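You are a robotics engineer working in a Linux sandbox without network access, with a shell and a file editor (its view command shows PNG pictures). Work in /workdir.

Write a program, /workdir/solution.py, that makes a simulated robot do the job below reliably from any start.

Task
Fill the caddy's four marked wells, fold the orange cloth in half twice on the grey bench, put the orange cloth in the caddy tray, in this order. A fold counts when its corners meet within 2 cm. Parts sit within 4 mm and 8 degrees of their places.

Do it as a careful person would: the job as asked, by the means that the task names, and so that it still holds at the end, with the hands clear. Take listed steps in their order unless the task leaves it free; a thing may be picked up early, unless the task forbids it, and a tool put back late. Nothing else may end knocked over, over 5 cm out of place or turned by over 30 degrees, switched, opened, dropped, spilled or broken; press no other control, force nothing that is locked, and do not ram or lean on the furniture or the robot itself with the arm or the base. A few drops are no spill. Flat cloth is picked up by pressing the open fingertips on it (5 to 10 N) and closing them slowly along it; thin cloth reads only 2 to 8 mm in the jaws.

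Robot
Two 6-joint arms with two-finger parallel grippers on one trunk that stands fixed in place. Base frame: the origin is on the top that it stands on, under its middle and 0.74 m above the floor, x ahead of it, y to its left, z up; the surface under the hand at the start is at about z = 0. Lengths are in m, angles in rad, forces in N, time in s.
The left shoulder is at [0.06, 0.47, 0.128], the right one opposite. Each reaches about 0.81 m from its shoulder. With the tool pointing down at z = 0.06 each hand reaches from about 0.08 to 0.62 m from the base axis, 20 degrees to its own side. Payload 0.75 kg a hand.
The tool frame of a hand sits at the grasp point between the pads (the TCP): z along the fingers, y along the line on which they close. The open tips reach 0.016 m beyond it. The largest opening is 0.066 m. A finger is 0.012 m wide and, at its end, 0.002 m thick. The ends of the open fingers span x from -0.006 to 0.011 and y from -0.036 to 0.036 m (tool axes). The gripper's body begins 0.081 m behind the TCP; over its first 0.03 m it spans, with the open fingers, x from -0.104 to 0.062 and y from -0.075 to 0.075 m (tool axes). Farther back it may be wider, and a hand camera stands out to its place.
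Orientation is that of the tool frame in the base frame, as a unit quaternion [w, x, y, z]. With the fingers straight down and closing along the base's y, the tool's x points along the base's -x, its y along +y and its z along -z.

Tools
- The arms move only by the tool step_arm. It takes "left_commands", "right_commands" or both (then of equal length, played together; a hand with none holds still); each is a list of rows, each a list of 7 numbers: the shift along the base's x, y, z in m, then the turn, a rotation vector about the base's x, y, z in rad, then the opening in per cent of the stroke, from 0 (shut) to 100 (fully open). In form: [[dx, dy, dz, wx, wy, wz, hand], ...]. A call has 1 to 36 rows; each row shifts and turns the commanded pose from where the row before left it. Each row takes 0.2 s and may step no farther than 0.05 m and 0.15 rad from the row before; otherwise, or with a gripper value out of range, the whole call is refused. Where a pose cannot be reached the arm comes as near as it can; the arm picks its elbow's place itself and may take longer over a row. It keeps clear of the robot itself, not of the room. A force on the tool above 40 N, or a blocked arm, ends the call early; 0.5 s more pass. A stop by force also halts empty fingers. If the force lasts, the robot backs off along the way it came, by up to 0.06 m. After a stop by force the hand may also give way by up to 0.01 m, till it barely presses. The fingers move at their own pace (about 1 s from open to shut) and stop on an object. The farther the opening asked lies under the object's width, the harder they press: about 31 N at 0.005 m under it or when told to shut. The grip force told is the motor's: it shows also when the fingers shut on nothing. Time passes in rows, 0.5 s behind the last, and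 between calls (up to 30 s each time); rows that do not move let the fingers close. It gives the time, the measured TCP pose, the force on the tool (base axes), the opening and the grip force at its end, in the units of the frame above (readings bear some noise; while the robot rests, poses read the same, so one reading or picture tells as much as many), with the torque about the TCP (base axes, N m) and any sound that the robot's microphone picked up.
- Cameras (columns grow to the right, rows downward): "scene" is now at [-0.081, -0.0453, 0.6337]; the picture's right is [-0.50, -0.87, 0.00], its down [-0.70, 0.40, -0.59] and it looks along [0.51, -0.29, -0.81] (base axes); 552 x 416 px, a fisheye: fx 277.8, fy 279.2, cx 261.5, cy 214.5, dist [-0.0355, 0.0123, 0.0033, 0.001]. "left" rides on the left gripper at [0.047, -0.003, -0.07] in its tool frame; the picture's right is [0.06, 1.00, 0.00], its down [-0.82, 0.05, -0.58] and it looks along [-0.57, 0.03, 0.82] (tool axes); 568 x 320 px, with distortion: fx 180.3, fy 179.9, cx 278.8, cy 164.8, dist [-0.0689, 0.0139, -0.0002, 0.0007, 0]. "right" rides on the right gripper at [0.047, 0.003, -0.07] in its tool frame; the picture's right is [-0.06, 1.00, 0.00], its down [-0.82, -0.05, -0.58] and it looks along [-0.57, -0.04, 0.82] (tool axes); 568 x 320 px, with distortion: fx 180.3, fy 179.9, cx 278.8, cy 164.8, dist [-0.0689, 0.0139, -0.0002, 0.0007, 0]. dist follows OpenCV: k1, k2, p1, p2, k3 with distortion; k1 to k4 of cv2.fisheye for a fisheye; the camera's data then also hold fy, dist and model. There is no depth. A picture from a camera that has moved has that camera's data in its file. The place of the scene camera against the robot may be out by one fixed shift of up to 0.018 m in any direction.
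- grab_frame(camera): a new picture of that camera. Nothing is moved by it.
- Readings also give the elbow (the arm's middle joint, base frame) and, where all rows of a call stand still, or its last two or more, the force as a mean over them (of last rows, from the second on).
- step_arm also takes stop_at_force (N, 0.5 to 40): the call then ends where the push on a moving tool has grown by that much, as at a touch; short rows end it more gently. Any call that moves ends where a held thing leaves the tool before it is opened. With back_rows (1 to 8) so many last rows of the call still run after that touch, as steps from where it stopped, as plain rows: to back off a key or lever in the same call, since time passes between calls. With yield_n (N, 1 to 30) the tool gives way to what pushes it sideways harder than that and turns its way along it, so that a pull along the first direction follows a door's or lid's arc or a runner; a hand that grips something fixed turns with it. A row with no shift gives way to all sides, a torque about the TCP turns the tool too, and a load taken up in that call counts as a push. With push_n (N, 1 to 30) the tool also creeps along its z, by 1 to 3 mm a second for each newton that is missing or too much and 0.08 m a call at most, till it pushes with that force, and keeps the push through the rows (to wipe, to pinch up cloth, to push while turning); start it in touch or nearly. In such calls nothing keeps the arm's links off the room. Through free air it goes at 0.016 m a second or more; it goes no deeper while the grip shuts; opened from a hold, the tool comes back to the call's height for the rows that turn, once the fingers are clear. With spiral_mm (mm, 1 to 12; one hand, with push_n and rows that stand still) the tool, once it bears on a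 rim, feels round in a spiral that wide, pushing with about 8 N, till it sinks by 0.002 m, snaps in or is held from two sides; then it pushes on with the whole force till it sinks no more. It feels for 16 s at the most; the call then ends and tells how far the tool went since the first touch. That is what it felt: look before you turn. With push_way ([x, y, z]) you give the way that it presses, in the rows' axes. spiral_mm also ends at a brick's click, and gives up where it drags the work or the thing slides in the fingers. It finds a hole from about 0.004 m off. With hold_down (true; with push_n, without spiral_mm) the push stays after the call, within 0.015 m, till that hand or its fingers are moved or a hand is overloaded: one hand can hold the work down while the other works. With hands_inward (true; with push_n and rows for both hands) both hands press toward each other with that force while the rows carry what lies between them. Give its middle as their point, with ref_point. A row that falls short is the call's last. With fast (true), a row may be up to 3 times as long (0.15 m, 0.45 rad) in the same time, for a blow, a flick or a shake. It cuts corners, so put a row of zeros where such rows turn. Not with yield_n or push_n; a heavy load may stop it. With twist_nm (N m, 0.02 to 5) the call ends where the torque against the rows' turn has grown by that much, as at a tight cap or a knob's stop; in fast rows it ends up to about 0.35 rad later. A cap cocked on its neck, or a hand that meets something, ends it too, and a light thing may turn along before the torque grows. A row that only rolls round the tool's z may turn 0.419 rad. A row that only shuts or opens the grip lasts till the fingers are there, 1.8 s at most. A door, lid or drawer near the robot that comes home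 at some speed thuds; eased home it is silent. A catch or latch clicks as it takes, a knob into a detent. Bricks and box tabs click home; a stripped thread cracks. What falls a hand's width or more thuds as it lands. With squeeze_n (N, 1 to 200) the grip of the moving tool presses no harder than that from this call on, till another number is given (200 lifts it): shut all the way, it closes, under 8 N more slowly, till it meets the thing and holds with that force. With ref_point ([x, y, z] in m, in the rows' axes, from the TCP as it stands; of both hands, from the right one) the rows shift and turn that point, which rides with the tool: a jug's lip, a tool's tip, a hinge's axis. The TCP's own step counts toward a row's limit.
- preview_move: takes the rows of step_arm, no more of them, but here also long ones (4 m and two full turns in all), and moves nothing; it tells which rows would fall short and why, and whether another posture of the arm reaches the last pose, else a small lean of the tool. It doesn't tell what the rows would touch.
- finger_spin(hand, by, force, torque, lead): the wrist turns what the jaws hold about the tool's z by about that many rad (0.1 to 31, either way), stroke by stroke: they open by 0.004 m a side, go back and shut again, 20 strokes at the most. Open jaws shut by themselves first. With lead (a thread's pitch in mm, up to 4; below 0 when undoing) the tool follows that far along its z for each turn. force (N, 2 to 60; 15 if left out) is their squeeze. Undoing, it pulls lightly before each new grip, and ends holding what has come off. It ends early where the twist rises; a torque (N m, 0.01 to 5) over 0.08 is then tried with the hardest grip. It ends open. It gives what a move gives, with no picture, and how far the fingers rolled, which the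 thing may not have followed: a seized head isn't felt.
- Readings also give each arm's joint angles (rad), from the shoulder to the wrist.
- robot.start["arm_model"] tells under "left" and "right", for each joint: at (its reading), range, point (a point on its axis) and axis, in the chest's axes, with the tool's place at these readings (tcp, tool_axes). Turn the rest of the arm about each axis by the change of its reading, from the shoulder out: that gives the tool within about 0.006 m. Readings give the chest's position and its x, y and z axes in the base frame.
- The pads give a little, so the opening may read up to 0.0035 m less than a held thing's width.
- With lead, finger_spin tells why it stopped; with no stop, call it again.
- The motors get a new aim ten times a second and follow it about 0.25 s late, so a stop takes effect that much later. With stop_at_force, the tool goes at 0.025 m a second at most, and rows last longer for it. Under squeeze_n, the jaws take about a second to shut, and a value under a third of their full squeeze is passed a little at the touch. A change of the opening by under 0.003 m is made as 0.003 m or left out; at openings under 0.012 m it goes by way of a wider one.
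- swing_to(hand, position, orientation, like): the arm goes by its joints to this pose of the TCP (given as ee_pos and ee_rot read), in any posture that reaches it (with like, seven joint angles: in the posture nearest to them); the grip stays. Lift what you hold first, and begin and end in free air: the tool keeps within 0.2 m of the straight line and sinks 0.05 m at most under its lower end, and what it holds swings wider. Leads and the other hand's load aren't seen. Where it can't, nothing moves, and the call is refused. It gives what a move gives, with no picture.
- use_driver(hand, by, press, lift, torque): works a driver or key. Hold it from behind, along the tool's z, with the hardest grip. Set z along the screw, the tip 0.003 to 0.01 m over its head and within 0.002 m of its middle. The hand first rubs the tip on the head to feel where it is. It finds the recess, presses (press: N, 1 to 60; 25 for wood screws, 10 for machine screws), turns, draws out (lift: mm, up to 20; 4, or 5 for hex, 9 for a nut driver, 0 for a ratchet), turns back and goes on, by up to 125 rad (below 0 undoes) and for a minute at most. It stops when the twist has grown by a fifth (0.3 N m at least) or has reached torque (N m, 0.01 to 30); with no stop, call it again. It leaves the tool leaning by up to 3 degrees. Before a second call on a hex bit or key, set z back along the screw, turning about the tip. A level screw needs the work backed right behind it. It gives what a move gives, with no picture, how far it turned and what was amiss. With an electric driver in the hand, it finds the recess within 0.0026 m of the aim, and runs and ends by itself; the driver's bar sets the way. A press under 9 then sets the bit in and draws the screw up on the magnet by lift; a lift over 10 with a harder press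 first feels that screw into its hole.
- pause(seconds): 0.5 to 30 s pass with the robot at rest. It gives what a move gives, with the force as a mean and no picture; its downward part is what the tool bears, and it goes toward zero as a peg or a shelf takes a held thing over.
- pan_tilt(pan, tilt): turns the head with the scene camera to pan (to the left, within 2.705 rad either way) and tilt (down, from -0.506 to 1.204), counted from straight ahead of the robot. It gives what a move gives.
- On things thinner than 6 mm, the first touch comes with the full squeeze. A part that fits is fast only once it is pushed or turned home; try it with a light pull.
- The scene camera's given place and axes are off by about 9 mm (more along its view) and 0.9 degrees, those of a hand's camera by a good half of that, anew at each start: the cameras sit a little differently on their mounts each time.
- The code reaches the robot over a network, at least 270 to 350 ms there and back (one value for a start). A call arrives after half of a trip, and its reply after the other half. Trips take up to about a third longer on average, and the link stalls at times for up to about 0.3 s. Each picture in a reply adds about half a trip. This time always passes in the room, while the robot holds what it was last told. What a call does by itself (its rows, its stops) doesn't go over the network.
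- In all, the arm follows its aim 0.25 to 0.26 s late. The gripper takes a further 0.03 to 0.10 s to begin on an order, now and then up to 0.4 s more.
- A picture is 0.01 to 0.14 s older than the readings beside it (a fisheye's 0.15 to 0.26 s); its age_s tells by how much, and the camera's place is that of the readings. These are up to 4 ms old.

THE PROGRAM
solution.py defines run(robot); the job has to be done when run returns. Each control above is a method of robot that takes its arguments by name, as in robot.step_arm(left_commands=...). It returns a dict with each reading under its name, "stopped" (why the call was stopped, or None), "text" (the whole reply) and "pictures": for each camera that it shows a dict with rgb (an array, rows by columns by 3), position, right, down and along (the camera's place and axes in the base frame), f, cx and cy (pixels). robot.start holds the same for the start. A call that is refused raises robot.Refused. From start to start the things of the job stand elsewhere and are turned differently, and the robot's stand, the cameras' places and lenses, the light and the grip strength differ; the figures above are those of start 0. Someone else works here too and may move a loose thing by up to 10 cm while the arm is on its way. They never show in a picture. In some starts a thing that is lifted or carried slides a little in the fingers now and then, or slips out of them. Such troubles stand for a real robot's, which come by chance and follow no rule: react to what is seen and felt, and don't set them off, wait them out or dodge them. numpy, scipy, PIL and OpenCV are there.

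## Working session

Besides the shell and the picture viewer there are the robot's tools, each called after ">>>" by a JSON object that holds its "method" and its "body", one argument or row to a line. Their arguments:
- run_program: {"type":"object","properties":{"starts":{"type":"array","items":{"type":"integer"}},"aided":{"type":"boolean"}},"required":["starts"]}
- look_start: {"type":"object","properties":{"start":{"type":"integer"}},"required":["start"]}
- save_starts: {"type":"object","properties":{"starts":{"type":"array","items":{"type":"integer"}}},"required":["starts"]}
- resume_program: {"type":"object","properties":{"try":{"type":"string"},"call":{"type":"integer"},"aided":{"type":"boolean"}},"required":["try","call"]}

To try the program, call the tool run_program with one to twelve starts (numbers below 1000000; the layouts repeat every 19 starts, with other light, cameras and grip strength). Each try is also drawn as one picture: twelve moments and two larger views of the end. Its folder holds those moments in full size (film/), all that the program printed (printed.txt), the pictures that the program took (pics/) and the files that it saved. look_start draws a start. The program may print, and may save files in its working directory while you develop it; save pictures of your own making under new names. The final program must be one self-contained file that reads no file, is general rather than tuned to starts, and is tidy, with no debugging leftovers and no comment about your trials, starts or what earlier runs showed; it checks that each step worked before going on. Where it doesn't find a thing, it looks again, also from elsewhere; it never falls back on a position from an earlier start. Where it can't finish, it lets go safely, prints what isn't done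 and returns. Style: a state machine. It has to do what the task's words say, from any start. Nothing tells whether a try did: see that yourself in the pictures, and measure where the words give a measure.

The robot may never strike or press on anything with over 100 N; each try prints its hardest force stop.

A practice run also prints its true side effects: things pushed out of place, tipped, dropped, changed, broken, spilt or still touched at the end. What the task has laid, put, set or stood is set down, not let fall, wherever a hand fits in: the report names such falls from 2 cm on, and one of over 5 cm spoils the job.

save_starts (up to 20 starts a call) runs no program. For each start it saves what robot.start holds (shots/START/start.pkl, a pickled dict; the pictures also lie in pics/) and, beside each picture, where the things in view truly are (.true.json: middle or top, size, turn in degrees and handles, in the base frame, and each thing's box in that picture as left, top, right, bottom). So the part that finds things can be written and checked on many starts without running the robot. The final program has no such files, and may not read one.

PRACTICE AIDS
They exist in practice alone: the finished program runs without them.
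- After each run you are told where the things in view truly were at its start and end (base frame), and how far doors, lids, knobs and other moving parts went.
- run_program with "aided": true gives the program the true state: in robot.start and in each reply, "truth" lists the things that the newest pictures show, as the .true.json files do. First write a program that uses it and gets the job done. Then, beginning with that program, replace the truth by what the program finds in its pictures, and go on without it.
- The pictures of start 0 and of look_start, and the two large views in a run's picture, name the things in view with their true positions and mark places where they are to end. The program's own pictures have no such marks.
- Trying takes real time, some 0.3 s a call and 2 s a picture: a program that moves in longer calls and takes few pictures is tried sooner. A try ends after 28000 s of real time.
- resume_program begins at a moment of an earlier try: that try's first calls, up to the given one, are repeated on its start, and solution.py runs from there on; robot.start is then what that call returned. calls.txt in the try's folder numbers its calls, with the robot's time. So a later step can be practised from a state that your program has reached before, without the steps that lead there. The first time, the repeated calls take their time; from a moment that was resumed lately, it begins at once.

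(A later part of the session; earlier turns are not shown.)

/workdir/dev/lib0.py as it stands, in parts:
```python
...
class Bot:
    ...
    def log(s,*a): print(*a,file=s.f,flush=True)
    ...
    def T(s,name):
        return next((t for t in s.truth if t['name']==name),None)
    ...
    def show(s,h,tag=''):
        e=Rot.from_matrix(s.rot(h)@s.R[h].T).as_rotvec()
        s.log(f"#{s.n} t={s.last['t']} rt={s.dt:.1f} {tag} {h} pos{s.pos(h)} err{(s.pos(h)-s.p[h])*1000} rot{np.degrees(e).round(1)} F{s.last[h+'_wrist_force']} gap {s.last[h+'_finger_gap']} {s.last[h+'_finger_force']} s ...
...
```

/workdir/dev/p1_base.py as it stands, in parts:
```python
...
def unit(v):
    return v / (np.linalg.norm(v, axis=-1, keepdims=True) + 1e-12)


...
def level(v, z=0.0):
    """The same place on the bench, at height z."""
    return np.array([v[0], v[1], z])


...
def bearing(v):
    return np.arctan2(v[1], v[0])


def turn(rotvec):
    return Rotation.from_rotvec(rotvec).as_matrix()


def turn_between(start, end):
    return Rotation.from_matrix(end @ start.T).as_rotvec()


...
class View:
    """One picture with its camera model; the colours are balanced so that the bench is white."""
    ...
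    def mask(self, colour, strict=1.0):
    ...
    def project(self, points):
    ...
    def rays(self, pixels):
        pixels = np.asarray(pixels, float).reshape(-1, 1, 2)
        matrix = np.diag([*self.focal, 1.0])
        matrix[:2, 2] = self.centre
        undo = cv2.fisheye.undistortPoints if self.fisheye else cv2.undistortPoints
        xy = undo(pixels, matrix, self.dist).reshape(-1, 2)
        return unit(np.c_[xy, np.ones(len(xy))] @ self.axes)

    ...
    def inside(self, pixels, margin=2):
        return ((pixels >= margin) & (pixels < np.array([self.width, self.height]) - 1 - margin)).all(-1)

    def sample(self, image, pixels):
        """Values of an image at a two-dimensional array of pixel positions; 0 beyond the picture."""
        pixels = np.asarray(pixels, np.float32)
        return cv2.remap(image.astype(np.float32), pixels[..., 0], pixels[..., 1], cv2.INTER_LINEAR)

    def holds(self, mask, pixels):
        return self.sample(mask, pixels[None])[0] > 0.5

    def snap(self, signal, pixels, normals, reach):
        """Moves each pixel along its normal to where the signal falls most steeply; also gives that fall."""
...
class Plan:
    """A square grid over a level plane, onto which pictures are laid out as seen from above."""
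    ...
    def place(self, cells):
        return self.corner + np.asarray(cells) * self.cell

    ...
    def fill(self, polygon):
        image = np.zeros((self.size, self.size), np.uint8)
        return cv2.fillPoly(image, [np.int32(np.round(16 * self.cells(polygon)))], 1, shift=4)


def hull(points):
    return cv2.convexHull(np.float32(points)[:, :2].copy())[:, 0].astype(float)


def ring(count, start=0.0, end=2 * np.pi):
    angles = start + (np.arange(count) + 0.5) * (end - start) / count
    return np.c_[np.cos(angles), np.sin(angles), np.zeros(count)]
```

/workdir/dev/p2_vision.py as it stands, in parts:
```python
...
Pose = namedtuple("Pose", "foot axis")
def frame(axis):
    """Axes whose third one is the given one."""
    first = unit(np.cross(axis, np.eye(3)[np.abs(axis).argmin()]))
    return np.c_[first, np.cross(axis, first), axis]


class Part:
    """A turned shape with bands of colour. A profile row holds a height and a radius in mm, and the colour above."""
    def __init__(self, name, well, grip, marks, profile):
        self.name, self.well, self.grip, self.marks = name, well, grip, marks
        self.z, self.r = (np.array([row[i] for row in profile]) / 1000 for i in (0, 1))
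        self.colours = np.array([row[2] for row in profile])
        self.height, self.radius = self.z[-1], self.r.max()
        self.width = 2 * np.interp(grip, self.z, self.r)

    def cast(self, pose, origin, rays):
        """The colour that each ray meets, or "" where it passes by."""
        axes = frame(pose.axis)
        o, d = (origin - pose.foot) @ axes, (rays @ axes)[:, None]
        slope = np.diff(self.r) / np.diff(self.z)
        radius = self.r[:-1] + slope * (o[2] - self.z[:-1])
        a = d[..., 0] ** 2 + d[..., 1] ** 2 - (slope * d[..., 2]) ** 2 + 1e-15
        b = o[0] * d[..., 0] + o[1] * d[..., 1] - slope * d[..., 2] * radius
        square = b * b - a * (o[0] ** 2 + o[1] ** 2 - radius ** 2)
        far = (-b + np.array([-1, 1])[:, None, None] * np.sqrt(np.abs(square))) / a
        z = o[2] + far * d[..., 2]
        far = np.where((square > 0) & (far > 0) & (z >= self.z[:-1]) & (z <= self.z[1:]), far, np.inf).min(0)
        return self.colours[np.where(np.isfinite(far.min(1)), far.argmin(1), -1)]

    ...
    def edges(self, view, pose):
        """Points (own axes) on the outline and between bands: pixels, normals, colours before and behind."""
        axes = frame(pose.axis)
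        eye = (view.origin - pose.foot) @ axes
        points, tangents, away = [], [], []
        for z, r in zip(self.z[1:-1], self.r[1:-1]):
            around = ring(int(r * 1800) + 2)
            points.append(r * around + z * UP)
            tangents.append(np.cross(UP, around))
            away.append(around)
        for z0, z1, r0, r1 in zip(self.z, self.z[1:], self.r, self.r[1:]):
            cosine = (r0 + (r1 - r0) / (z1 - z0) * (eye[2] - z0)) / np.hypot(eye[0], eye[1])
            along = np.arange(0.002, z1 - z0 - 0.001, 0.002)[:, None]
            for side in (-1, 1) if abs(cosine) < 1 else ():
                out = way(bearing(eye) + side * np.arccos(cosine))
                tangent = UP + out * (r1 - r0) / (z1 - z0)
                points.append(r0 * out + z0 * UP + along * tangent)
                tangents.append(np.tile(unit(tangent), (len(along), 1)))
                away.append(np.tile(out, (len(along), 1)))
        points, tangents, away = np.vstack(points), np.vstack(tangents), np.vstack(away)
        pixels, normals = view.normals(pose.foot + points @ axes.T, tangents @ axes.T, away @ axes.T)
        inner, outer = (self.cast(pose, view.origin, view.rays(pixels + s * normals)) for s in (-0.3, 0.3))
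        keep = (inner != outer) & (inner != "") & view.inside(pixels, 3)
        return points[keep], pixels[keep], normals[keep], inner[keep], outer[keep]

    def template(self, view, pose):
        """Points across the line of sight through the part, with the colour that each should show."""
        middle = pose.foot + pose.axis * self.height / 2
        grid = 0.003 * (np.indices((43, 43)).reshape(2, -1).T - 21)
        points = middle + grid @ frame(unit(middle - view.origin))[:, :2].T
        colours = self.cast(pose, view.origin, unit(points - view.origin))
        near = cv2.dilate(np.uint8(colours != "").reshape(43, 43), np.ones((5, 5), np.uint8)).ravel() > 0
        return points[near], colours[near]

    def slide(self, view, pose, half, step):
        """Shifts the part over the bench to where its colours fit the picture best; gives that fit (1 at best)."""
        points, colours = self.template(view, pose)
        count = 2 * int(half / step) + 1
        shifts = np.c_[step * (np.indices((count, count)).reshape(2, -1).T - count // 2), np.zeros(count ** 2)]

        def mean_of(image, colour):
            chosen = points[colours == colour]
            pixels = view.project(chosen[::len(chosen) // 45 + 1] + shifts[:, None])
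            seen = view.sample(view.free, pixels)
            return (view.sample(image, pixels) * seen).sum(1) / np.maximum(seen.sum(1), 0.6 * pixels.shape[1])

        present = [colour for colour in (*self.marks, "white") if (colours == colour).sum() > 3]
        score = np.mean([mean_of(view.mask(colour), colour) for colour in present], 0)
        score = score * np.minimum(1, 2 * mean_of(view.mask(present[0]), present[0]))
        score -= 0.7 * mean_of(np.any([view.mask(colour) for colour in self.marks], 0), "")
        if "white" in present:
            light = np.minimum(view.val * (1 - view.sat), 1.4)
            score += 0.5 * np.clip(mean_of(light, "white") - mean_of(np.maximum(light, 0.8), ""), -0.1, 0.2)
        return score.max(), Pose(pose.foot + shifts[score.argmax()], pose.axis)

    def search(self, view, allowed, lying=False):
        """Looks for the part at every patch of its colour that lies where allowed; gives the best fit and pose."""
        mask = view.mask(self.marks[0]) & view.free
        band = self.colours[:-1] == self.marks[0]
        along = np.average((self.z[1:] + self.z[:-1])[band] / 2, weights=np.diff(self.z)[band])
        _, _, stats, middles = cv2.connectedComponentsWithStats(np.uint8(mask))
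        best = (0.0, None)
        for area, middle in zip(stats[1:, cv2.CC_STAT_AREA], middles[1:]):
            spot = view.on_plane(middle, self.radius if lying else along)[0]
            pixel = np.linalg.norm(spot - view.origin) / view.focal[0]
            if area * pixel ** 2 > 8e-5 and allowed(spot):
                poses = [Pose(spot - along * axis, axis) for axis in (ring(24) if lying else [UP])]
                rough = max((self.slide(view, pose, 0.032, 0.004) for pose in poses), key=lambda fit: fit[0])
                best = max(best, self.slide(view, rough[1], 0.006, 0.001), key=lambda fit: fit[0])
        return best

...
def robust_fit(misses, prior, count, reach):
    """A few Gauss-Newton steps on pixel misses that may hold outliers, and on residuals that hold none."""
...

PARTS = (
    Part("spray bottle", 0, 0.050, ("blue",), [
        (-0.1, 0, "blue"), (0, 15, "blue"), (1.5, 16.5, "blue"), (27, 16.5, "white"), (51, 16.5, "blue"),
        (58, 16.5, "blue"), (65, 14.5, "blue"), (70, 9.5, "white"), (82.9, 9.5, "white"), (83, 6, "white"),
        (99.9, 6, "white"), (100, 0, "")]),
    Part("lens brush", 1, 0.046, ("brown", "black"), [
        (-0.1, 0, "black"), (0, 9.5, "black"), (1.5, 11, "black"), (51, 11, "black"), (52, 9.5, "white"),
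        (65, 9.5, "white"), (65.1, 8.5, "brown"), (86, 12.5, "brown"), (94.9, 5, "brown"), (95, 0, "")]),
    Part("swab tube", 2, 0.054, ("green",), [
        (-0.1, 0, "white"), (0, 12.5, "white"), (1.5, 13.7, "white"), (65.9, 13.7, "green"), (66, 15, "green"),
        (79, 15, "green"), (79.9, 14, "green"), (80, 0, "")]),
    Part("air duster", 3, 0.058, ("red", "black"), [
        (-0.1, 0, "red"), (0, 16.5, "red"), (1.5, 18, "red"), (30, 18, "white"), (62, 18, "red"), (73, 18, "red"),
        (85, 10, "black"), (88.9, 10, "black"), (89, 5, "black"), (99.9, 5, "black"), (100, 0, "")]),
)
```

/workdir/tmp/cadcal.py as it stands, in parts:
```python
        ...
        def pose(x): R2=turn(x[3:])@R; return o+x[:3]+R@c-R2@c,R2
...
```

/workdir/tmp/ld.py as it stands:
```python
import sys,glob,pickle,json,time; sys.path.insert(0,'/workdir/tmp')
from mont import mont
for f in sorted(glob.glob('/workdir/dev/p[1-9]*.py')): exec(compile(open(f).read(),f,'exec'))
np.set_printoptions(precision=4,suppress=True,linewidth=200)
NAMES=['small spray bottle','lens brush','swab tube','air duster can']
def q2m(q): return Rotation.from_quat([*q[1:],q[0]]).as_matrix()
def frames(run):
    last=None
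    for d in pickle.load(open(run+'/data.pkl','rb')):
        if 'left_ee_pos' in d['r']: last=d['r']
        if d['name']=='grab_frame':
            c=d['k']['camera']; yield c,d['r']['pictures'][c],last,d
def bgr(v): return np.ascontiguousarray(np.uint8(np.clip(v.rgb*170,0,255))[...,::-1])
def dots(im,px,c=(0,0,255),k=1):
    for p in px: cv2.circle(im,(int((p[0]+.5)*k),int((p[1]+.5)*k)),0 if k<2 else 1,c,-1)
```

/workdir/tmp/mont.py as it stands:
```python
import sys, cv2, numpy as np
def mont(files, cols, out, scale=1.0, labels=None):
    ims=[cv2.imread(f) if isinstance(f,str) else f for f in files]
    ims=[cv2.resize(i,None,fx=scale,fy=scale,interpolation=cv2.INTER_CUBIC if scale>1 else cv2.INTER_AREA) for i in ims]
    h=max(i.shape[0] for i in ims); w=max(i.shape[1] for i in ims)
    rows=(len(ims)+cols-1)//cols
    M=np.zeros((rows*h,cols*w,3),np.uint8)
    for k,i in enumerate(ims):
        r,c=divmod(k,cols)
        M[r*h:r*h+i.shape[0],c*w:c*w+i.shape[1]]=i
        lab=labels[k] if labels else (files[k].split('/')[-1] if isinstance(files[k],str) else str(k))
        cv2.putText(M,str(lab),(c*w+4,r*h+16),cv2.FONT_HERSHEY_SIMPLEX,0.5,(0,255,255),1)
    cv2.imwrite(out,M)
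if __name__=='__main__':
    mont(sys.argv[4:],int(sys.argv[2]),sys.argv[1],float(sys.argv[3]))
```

View /workdir/tmp/a.png

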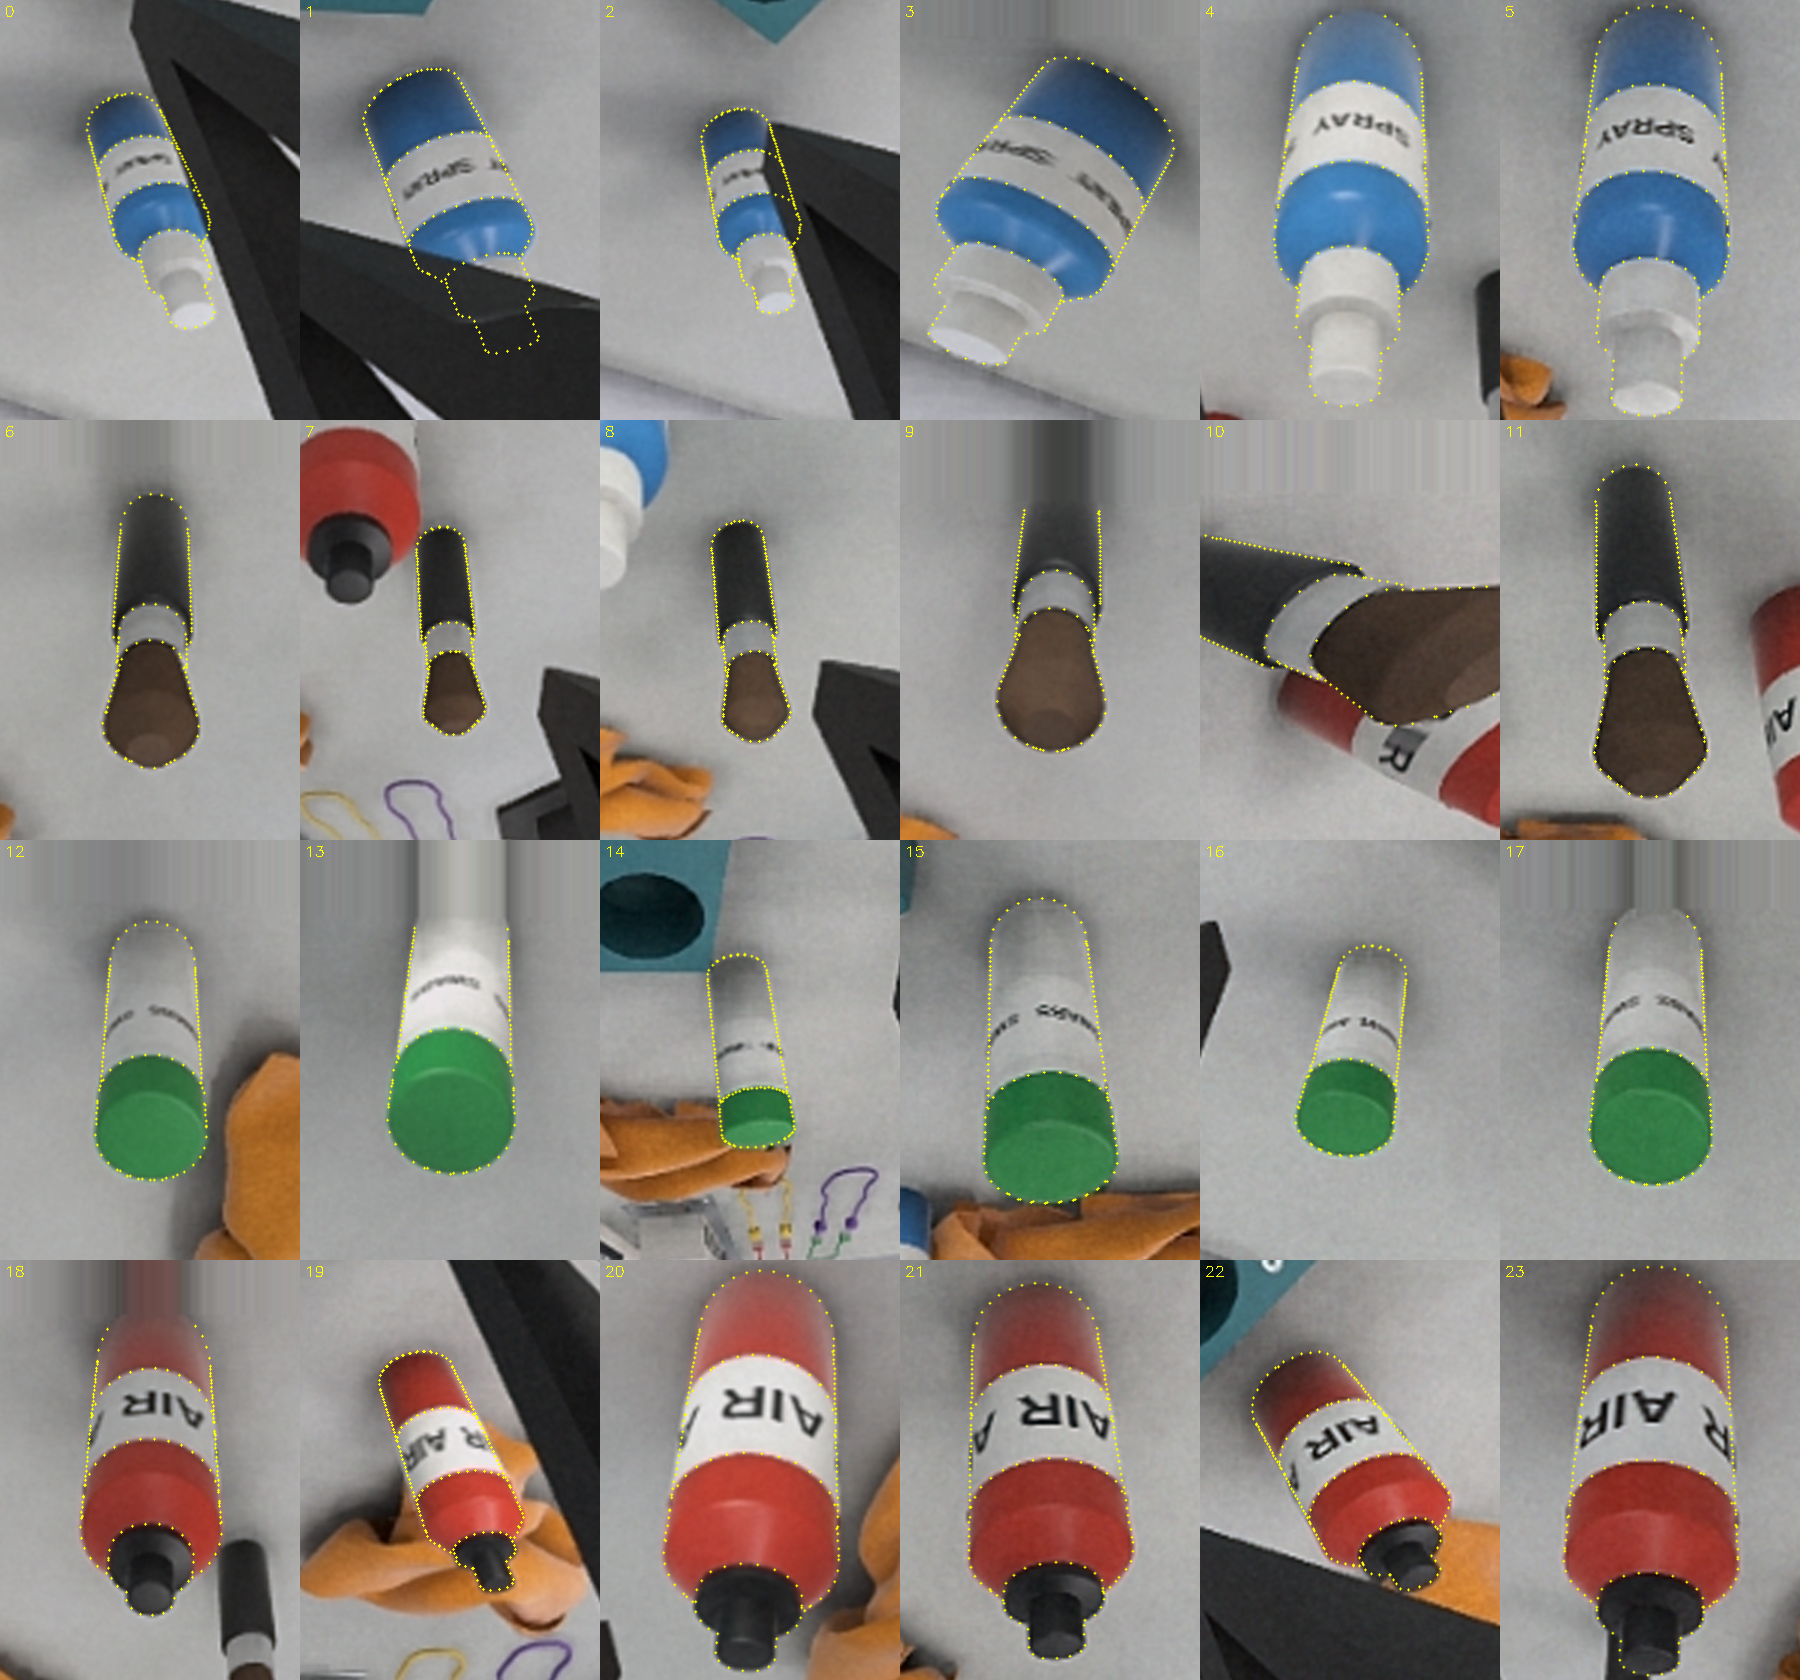

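```bash
cd /workdir; python - <<'E'
s=open('/workdir/dev/p2_vision.py').read()
s=s[:s.index("PARTS = (")]+'''PARTS = (
    Part("spray bottle", 0, 0.055, ("blue",), [
        (-0.1, 0, "blue"), (0, 15.1, "blue"), (1.5, 16.6, "blue"), (31.8, 16.6, "white"), (58.4, 16.6, "blue"),
        (65.3, 16.6, "blue"), (74.5, 10.2, "white"), (85.8, 10.2, "white"), (85.9, 6.7, "white"),
        (99.9, 6.7, "white"), (100, 0, "")]),
    Part("lens brush", 1, 0.051, ("brown", "black"), [
        (-0.1, 0, "black"), (0, 9.2, "black"), (1.5, 10.7, "black"), (53.5, 10.7, "black"), (54.3, 9.2, "white"),
        (67.8, 9.2, "white"), (67.9, 8.2, "brown"), (89.5, 11.5, "brown"), (95.7, 6.5, "brown"), (95.8, 0, "")]),
    Part("swab tube", 2, 0.052, ("green",), [
        (-0.1, 0, "white"), (0, 12.4, "white"), (1.5, 13.6, "white"), (66.9, 13.6, "green"), (67, 14.2, "green"),
        (79.6, 14.2, "green"), (80.5, 13.2, "green"), (80.6, 0, "")]),
    Part("air duster", 3, 0.060, ("red",), [
        (-0.1, 0, "red"), (0, 16.7, "red"), (1.5, 18.2, "red"), (35.6, 18.2, "white"), (66.1, 18.2, "red"),
        (78, 18.2, "red"), (86.6, 10.7, "black"), (89.5, 10.7, "black"), (89.6, 5.8, "black"),
        (99.9, 5.8, "black"), (100, 0, "")]),
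)


# ---------------------------------------------------------------- the caddy

class Caddy:
    """The caddy's pose. Its x runs along the wells, its y from the tray to the wells; the origin is on the bench."""

    HALF_X, HALF_Y, BLOCK_Y, TOP, WALL, FLOOR = 0.1, 0.1225, 0.0675, 0.028, 0.021, 0.004
    WELLS = np.array([[x, 0.0984, 0.028] for x in (-0.0742, -0.0252, 0.0209, 0.0731)])
    RADII = (0.0179, 0.0124, 0.0150, 0.0194)
    TRAY = np.array([0.0, -0.0275, 0.004])

    def __init__(self, origin, axes):
        self.origin, self.axes = origin, axes

    def at(self, local):
        return self.origin + np.asarray(local) @ self.axes.T

    def local(self, points):
        return (points - self.origin) @ self.axes

    def seat(self, part):
        """The pose of a part that stands in its well."""
        return Pose(self.at(level(self.WELLS[part.well], self.FLOOR)), self.axes[:, 2])

    def outline(self, z=0.0, margin=0.0):
        return self.at([[x * (self.HALF_X + margin), y * (self.HALF_Y + margin), z]
                        for x, y in ((-1, -1), (1, -1), (1, 1), (-1, 1))])

    @classmethod
    def search(cls, view, middle, yaws, spread):
        """Matches the teal outline and the dark wells from above; gives the fit (1 at best) and the caddy."""
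        teal = view.mask("teal") & view.free
        if teal.sum() < 300:
            return 0.0, None
        wide, tight = Plan(middle, 0.18 + spread, 0.003, cls.TOP), Plan(middle, 0.18, 0.003, cls.TOP)
        body = wide.lay(view, 1.0 * teal - (view.mask("white") & view.free))
        dark = wide.lay(view, teal & (view.val < 0.6 * np.percentile(view.val[teal], 70)))
        best = (0.0, None)
        for yaw in yaws:
            guess = cls(level(middle), turn(yaw * UP))
            corners = np.vstack([guess.outline(), guess.outline(cls.TOP)])
            shape = tight.fill(hull(view.origin + (corners - view.origin) * (
                (cls.TOP - view.origin[2]) / (corners[:, 2:] - view.origin[2]))))
            wells = sum(tight.fill(guess.at(c + r * ring(20))) for c, r in zip(cls.WELLS, cls.RADII))
            score = (cv2.matchTemplate(body, np.float32(shape), cv2.TM_CCORR)
                     + 3 * cv2.matchTemplate(dark, np.float32(wells) - 0.05 * shape, cv2.TM_CCORR))
            _, top, _, cell = cv2.minMaxLoc(score / (shape.sum() + 3 * wells.sum()))
            if top > best[0]:
                best = (top, cls(level(wide.place(np.array(cell) + tight.size // 2)), guess.axes))
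        return best

    def edges(self, eye):
        """Rims of the wells and far edges of the outline (own axes), with the way that leads off the teal."""
        around = ring(28)
        points = [c + r * around for c, r in zip(self.WELLS, self.RADII)]
        away = [-around] * 4
        x, y, block = self.HALF_X, self.HALF_Y, self.BLOCK_Y
        sides = [([-x, y], [x, y], self.TOP, 30), ([x, -y - 0.001], [-x, -y - 0.001], self.WALL, 14),
                 ([-x, block], [-x, y], self.TOP, 10), ([x, y], [x, block], self.TOP, 10),
                 ([-x, -y], [-x, 0.05], self.WALL, 14), ([x, 0.05], [x, -y], self.WALL, 14)]
        for a, b, z, count in sides:
            a, b = level(a, z), level(b, z)
            out = np.cross(UP, unit(b - a))
            if (eye - a) @ out < 0:
                points.append(a + (b - a) * np.linspace(0.06, 0.94, count)[:, None])
                away.append(np.tile(out, (count, 1)))
        return np.vstack(points), np.vstack(away)

    def match(self, view, reach):
        points, away = self.edges(self.local(view.origin))
        rim = np.arange(len(points)) < 4 * 28
        pixels, normals = view.normals(self.at(points), np.cross(UP, away) @ self.axes.T, away @ self.axes.T)
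        into_well, darker = view.snap(view.rgb[..., 1], pixels, normals, reach)
        onto_bench, lighter = view.snap(-view.rgb[..., 0], pixels, normals, reach)
        found = np.where(rim[:, None], into_well, onto_bench)
        good = view.holds(view.mask("teal", 0.8), found - 2.5 * normals) & np.where(
            rim, (darker > 0.05) & ~view.holds(view.mask("white"), found + 3 * normals),
            (lighter > 0.1) & view.holds(view.mask("white"), found + 4 * normals))
        free = view.inside(pixels, 3) & view.holds(view.free, pixels) & view.holds(view.free, found + 2 * normals)
        return points[free], found[free], normals[free], good[free]

    def fit(self, view, tilt, reaches=(8, 5, 3, 2)):
        """Fits the edges, turning by about tilt at most; gives the number of edges that agree, and the caddy."""
        caddy = self
        for reach in reaches:
            points, found, normals, good = caddy.match(view, reach)
            if good.sum() < 15:
                return 0, self
            points, found, normals = points[good], found[good], normals[good]
            pivot = points.mean(0)

            def moved(x):
                axes = turn(x[3:]) @ caddy.axes
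                return Caddy(caddy.at(pivot) + x[:3] - axes @ pivot, axes)

            def misses(x):
                return ((view.project(moved(x).at(points)) - found) * normals).sum(1)

            def prior(x):
                return np.r_[x[:3] / 0.008, turn_between(self.axes, moved(x).axes) / [tilt, tilt, 0.05]]

            shift = robust_fit(misses, prior, 6, reach)
            agree = (np.abs(misses(shift)) < 0.8).sum()
            caddy = moved(shift)
        return agree, caddy

'''
open('/workdir/dev/p2_vision.py','w').write(s)
E
cat > tmp/t3.py <<'E'
exec(open('/workdir/tmp/ld.py').read())
for i in range(19):
    st=pickle.load(open(f'shots/{i}/start.pkl','rb')); T=json.load(open(f'shots/{i}/pics/000_scene.true.json')); T={t['name']:t for t in (T if isinstance(T,list) else T['things'])}
    v=View(st['pictures']['scene']); t=time.time()
    sc,c=Caddy.search(v,np.array([0.4,-0.15,0]),np.radians(np.arange(0,360,10)),0.3); sc,c=Caddy.search(v,c.origin,bearing(c.axes[:,0])+np.radians(np.arange(-8,9,2)),0.02)
    ct=Caddy(level(T['teal caddy']['centre']),turn(np.radians(T['teal caddy']['yaw'])*UP))
    W=ct.at(Caddy.WELLS); d=np.linalg.norm((W-SHOULDER['right'])[:,:2],axis=1)
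    print(i,'caddy %.2f'%sc,((c.origin-ct.origin)[:2]*1000).round(),np.degrees(turn_between(ct.axes,c.axes)[2]).round(),'wells',W[[0,3],:2].round(2).tolist(),d[[0,3]].round(2),end=' | ')
    for p,n in zip(PARTS,NAMES):
        if n not in T: print('-',end=' '); continue
        c0=level(T[n]['centre']); ok=lambda s:0.03<s[0]<0.72 and abs(s[1])<0.55
        sc,po=p.search(v,lambda s:np.linalg.norm(level(s)-c0)<0.07); s2,po=p.search(v,lambda s:ok(s) and np.linalg.norm(level(s)-c0)>0.07)
        print('%.2f/%.2f'%(sc,s2),c0[:2].round(2),end=' ')
    print()
E
python tmp/t3.py
```

```text
Traceback (most recent call last):
  File "/workdir/tmp/t3.py", line 5, in <module>
    sc,c=Caddy.search(v,np.array([0.4,-0.15,0]),np.radians(np.arange(0,360,10)),0.3); sc,c=Caddy.search(v,c.origin,bearing(c.axes[:,0])+np.radians(np.arange(-8,9,2)),0.02)
         ~~~~~~~~~~~~^^^^^^^^^^^^^^^^^^^^^^^^^^^^^^^^^^^^^^^^^^^^^^^^^^^^^^^^^^^^^^^
  File "/workdir/dev/p2_vision.py", line 259, in search
    + 3 * cv2.matchTemplate(dark, np.float32(wells) - 0.05 * shape, cv2.TM_CCORR))
          ~~~~~~~~~~~~~~~~~^^^^^^^^^^^^^^^^^^^^^^^^^^^^^^^^^^^^^^^^^^^^^^^^^^^^^^
cv2.error: OpenCV(4.12.0) /io/opencv/modules/imgproc/src/templmatch.cpp:1168: error: (-215:Assertion failed) (depth == CV_8U || depth == CV_32F) && type == _templ.type() && _img.dims() <= 2 in function 'matchTemplate'
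```

```bash
cd /workdir; sed -i 's/np.float32(wells) - 0.05 \* shape/np.float32(wells - 0.05 * shape)/' dev/p2_vision.py; time python tmp/t3.py
```

```text
0 caddy 0.74 [-5.  5.] 0.0 wells [[0.28, -0.38], [0.26, -0.24]] [0.24 0.31] | 0.83/0.25 [ 0.31 -0.13] 0.67/0.00 [ 0.15 -0.05] 0.89/0.40 [ 0.41 -0.04] 0.73/0.56 [ 0.23 -0.06] 
1 caddy 0.86 [ 21. -10.] -0.0 wells [[0.43, -0.13], [0.43, -0.28]] [0.5  0.41] | 0.81/0.30 [ 0.51 -0.07] 0.63/0.00 [0.16 0.08] 0.91/0.00 [0.36 0.02] 0.66/0.59 [ 0.18 -0.01] 
2 caddy 0.87 [13. -1.] 1.0 wells [[0.45, -0.14], [0.45, -0.29]] [0.51 0.43] | 0.87/0.32 [0.21 0.12] 0.73/0.12 [ 0.49 -0.03] 0.92/0.00 [ 0.3  -0.03] 0.75/0.57 [ 0.22 -0.02] 
3 caddy 0.76 [  1. -10.] -2.0 wells [[0.45, -0.28], [0.4, -0.14]] [0.43 0.47] | 0.77/0.30 [ 0.2  -0.14] 0.74/0.12 [ 0.18 -0.05] 0.91/0.00 [ 0.53 -0.01] 0.84/0.57 [0.36 0.  ] 
4 caddy 0.81 [27. -6.] 1.0 wells [[0.56, -0.1], [0.54, -0.25]] [0.62 0.53] | 0.92/0.32 [0.35 0.02] 0.60/0.00 [0.12 0.06] 0.96/0.00 [ 0.27 -0.08] 0.72/0.59 [ 0.19 -0.05] 
5 caddy 0.83 [11. 11.] -2.0 wells [[0.55, -0.14], [0.54, -0.28]] [0.59 0.52] | 0.83/0.34 [ 0.39 -0.01] 0.54/0.16 [ 0.49 -0.05] 0.88/0.00 [0.45 0.08] 0.73/0.64 [ 0.18 -0.18] 
6 caddy 0.76 [4. 7.] 1.0 wells [[0.45, -0.12], [0.45, -0.27]] [0.52 0.44] | 0.87/0.19 [0.25 0.11] 0.48/0.00 [ 0.19 -0.04] 0.93/0.00 [0.26 0.04] 0.73/0.61 [ 0.35 -0.01] 
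7 caddy 0.82 [15. -8.] -1.0 wells [[0.42, -0.21], [0.44, -0.07]] [0.45 0.55] | 0.90/0.32 [0.46 0.1 ] 0.73/0.08 [ 0.27 -0.11] 0.95/0.00 [ 0.24 -0.03] 0.73/0.54 [ 0.12 -0.14] 
8 caddy 0.83 [ 14. -10.] 1.0 wells [[0.5, -0.14], [0.48, -0.29]] [0.55 0.46] | 0.77/0.32 [ 0.3  -0.04] 0.49/0.12 [0.39 0.  ] 0.99/0.00 [0.17 0.06] 0.67/0.62 [ 0.13 -0.08] 
9 caddy 0.86 [13. 13.] 0.0 wells [[0.42, -0.11], [0.43, -0.25]] [0.51 0.43] | 0.55/0.34 [ 0.49 -0.13] 0.52/0.42 [ 0.1  -0.08] 0.92/0.00 [0.18 0.06] 0.73/0.53 [ 0.5  -0.02] 
10 caddy 0.78 [-6. 16.] -1.0 wells [[0.32, -0.2], [0.35, -0.06]] [0.37 0.51] | 0.81/0.24 [0.46 0.09] 0.58/0.38 [ 0.23 -0.02] 0.92/0.00 [0.33 0.01] 0.75/0.61 [0.19 0.04] 
11 caddy 0.88 [30. -4.] -0.0 wells [[0.37, -0.1], [0.39, -0.25]] [0.48 0.4 ] | 0.89/0.33 [0.18 0.1 ] 0.64/0.00 [0.48 0.09] 0.90/0.00 [ 0.48 -0.11] 0.86/0.55 [ 0.36 -0.02] 
12 caddy 0.87 [19. 24.] -2.0 wells [[0.43, -0.07], [0.43, -0.22]] [0.54 0.45] | 0.74/0.34 [0.42 0.03] 0.67/0.11 [0.37 0.04] 1.00/0.00 [0.27 0.15] 0.84/0.63 [0.3  0.08] 
13 caddy 0.79 [-11.  -1.] -2.0 wells [[0.41, -0.11], [0.44, -0.25]] [0.5  0.43] | 0.86/0.32 [ 0.53 -0.02] 0.70/0.13 [ 0.35 -0.01] 0.99/0.00 [0.13 0.02] 0.85/0.53 [0.25 0.08] 
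14 caddy 0.88 [ 18. -20.] -0.0 wells [[0.39, -0.08], [0.39, -0.22]] [0.52 0.41] | 0.79/0.35 [0.34 0.06] 0.68/0.19 [0.4 0.1] 0.91/0.00 [ 0.52 -0.  ] 0.69/0.59 [0.23 0.01] 
15 caddy 0.82 [20. 19.] -1.0 wells [[0.47, -0.18], [0.51, -0.32]] [0.51 0.47] | 0.83/0.27 [ 0.39 -0.1 ] 0.71/0.18 [ 0.18 -0.26] 0.94/0.54 [ 0.21 -0.12] 0.70/0.62 [ 0.21 -0.19] 
16 caddy 0.81 [19.  2.] -1.0 wells [[0.41, -0.1], [0.43, -0.24]] [0.51 0.43] | 0.82/0.23 [0.23 0.07] 0.74/0.17 [ 0.36 -0.01] 0.72/0.00 [ 0.43 -0.01] 0.63/0.60 [ 0.14 -0.03] 
17 caddy 0.83 [3. 9.] 1.0 wells [[0.39, -0.05], [0.42, -0.2]] [0.53 0.45] | 0.80/0.14 [ 0.52 -0.04] 0.67/0.00 [0.26 0.11] 0.91/0.00 [0.3  0.05] 0.75/0.52 [0.21 0.05] 
18 caddy 0.77 [15.  0.] -1.0 wells [[0.51, -0.22], [0.52, -0.36]] [0.51 0.48] | 0.80/0.20 [ 0.18 -0.14] 0.69/0.03 [ 0.27 -0.12] 0.90/0.40 [ 0.42 -0.11] 0.80/0.59 [ 0.21 -0.03] 
real	0m20.334s
user	0m20.324s
sys	0m0.358s
```

```bash
cd /workdir; python - <<'E'
s=open('/workdir/dev/p2_vision.py').read()
s=s.replace('''        self.height, self.radius =''','''        self.bands = np.r_[0, np.cumsum(self.colours[1:-1] != self.colours[:-2]), -1]
        self.height, self.radius =''')
s=s.replace('"""The colour that each ray meets, or "" where it passes by."""','"""The row of the profile that each ray meets, or -1 where it passes by."""')
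s=s.replace("return self.colours[np.where(np.isfinite(far.min(1)), far.argmin(1), -1)]","return np.where(np.isfinite(far.min(1)), far.argmin(1), -1)")
s=s.replace("inner, outer = (self.cast(pose, view.origin, view.rays(pixels + s * normals)) for s in (-0.3, 0.3))",
"inner, outer = (self.colours[self.cast(pose, view.origin, view.rays(pixels + s * normals))]\n                        for s in (-0.3, 0.3))")
a=s.index("    def template("); b=s.index("    def search(self, view, allowed")
s=s[:a]+'''    def template(self, view, pose):
        """Points across the line of sight through the part and round it, with the band that each should show."""
        middle = pose.foot + pose.axis * self.height / 2
        grid = 0.003 * (np.indices((43, 43)).reshape(2, -1).T - 21)
        points = middle + grid @ frame(unit(middle - view.origin))[:, :2].T
        bands = self.bands[self.cast(pose, view.origin, unit(points - view.origin))]
        near = cv2.dilate(np.uint8(bands >= 0).reshape(43, 43), np.ones((5, 5), np.uint8)).ravel() > 0
        return points[near], bands[near]

    def slide(self, view, pose, half, step):
        """Shifts the part over the bench to where its colours fit the picture best; gives that fit (1 at best)."""
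        points, bands = self.template(view, pose)
        count = 2 * int(half / step) + 1
        shifts = np.c_[step * (np.indices((count, count)).reshape(2, -1).T - count // 2), np.zeros(count ** 2)]

        def mean_of(image, band):
            chosen = points[bands == band]
            pixels = view.project(chosen[::len(chosen) // 45 + 1] + shifts[:, None])
            seen = view.sample(view.free, pixels)
            return (view.sample(image, pixels) * seen).sum(1) / np.maximum(seen.sum(1), 0.5 * pixels.shape[1])

        light = np.minimum(view.val * (1 - view.sat), 1.4)
        around = mean_of(np.maximum(light, 0.8), -1)
        score, total = np.zeros(len(shifts)), 1e-6
        for band in range(self.bands.max() + 1):
            colour, size = self.colours[self.bands == band][0], (bands == band).sum()
            if size > 8:
                share = mean_of(view.mask(colour, 0.7), band)
                if colour == "white":
                    share *= 1 + np.clip(mean_of(light, band) - around, -0.2, 0.2)
                weight = np.sqrt(min(size, 60)) * (1.0 if colour in self.marks else 0.5)
                score, total = score + weight * np.log(share + 0.03), total + weight
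        score = np.exp(score / total) * (1 - mean_of(np.any([view.mask(mark) for mark in self.marks], 0), -1))
        return score.max(), Pose(pose.foot + shifts[score.argmax()], pose.axis)

'''+s[b:]
open('/workdir/dev/p2_vision.py','w').write(s)
E
python tmp/t3.py | cut -d'|' -f2 | sed 's/\[[^]]*\]//g'; python tmp/t1.py | awk '{print $1,$2,$3,$4}' | paste - - - - -
```

```text
 0.85/0.25  0.77/0.08  0.96/0.64  0.77/0.30  
 0.89/0.30  0.76/0.07  0.99/0.00  0.66/0.25  
 0.89/0.24  0.82/0.12  0.97/0.00  0.78/0.23  
 0.76/0.27  0.82/0.12  0.98/0.00  0.84/0.27  
 0.96/0.29  0.64/0.00  1.00/0.00  0.77/0.24  
 0.91/0.31  0.74/0.15  0.96/0.00  0.78/0.24  
 0.90/0.22  0.67/0.00  1.00/0.00  0.77/0.24  
 0.96/0.24  0.82/0.11  1.02/0.00  0.71/0.25  
 0.83/0.28  0.69/0.12  1.03/0.00  0.67/0.25  
 0.63/0.31  0.65/0.17  0.99/0.00  0.84/0.27  
 0.87/0.24  0.75/0.16  1.00/0.00  0.71/0.25  
 0.93/0.29  0.68/0.00  0.97/0.00  0.85/0.23  
 0.79/0.29  0.77/0.12  1.01/0.00  0.84/0.26  
 0.95/0.31  0.82/0.12  1.03/0.00  0.81/0.26  
 0.83/0.35  0.78/0.31  0.99/0.00  0.75/0.26  
 0.88/0.30  0.83/0.13  0.99/0.67  0.70/0.25  
 0.79/0.23  0.86/0.14  0.84/0.00  0.59/0.25  
 0.91/0.22  0.79/0.00  0.97/0.00  0.73/0.21  
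 0.82/0.22  0.82/0.09  0.98/0.63  0.79/0.23  
20 spray bottle 0.95	20 lens brush 0.75	20 swab tube 1.0	20 air duster 0.62	[-0.001 -0.001 0.009] 0.5900059
spray bottle 0.93 0.79	spray bottle 0.99 0.82	lens brush 0.91 0.76	lens brush 0.88 0.82	swab tube 1.01 0.85
swab tube 0.99 0.89	air duster 0.86 0.71	air duster 0.9 0.77	22 spray bottle 0.83	22 lens brush 0.81
22 swab tube 1.02	22 air duster 0.85	[0.0055 0.0025 0.001 ]	spray bottle 0.62 0.76	spray bottle 1.0 0.8
lens brush 0.84 0.76	lens brush 0.82 0.74	swab tube 1.05 0.94	swab tube 1.08 0.96	air duster 0.76 0.78
air duster 0.93 0.87	29 spray bottle 0.88	29 lens brush 0.82	29 swab tube 1.01	29 air duster 0.76
[ 0.0005 -0.0005 -0.0005]	lens brush 0.9 0.74	lens brush 0.86 0.83	swab tube 0.97 0.88	swab tube 0.91 0.86
air duster 0.85 0.77	air duster 0.94 0.69	30 spray bottle 0.77	30 lens brush 0.84	30 swab tube 1.01
30 air duster 0.81	[-0.0025 -0.005 -0.0015] 0.59576553	spray bottle 0.97 0.8	spray bottle 0.99 0.8	swab tube 1.01 0.94
swab tube 1.02 0.92	air duster 0.9 0.79	air duster 0.94 0.72	34 spray bottle 0.96	34 lens brush 0.86
34 swab tube 1.0	34 air duster 0.76	[-0.0055 0.0035 0.0075] 0.5267741	spray bottle 1.03 0.8	spray bottle 1.04 0.79
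lens brush 0.96 0.75	lens brush 0.96 0.75	swab tube 0.95 0.76	air duster 0.22 0.85	swab tube 0.9 0.63
air duster 0.29 0.68	air duster 0.89 0.77	air duster 0.91 0.72		
```

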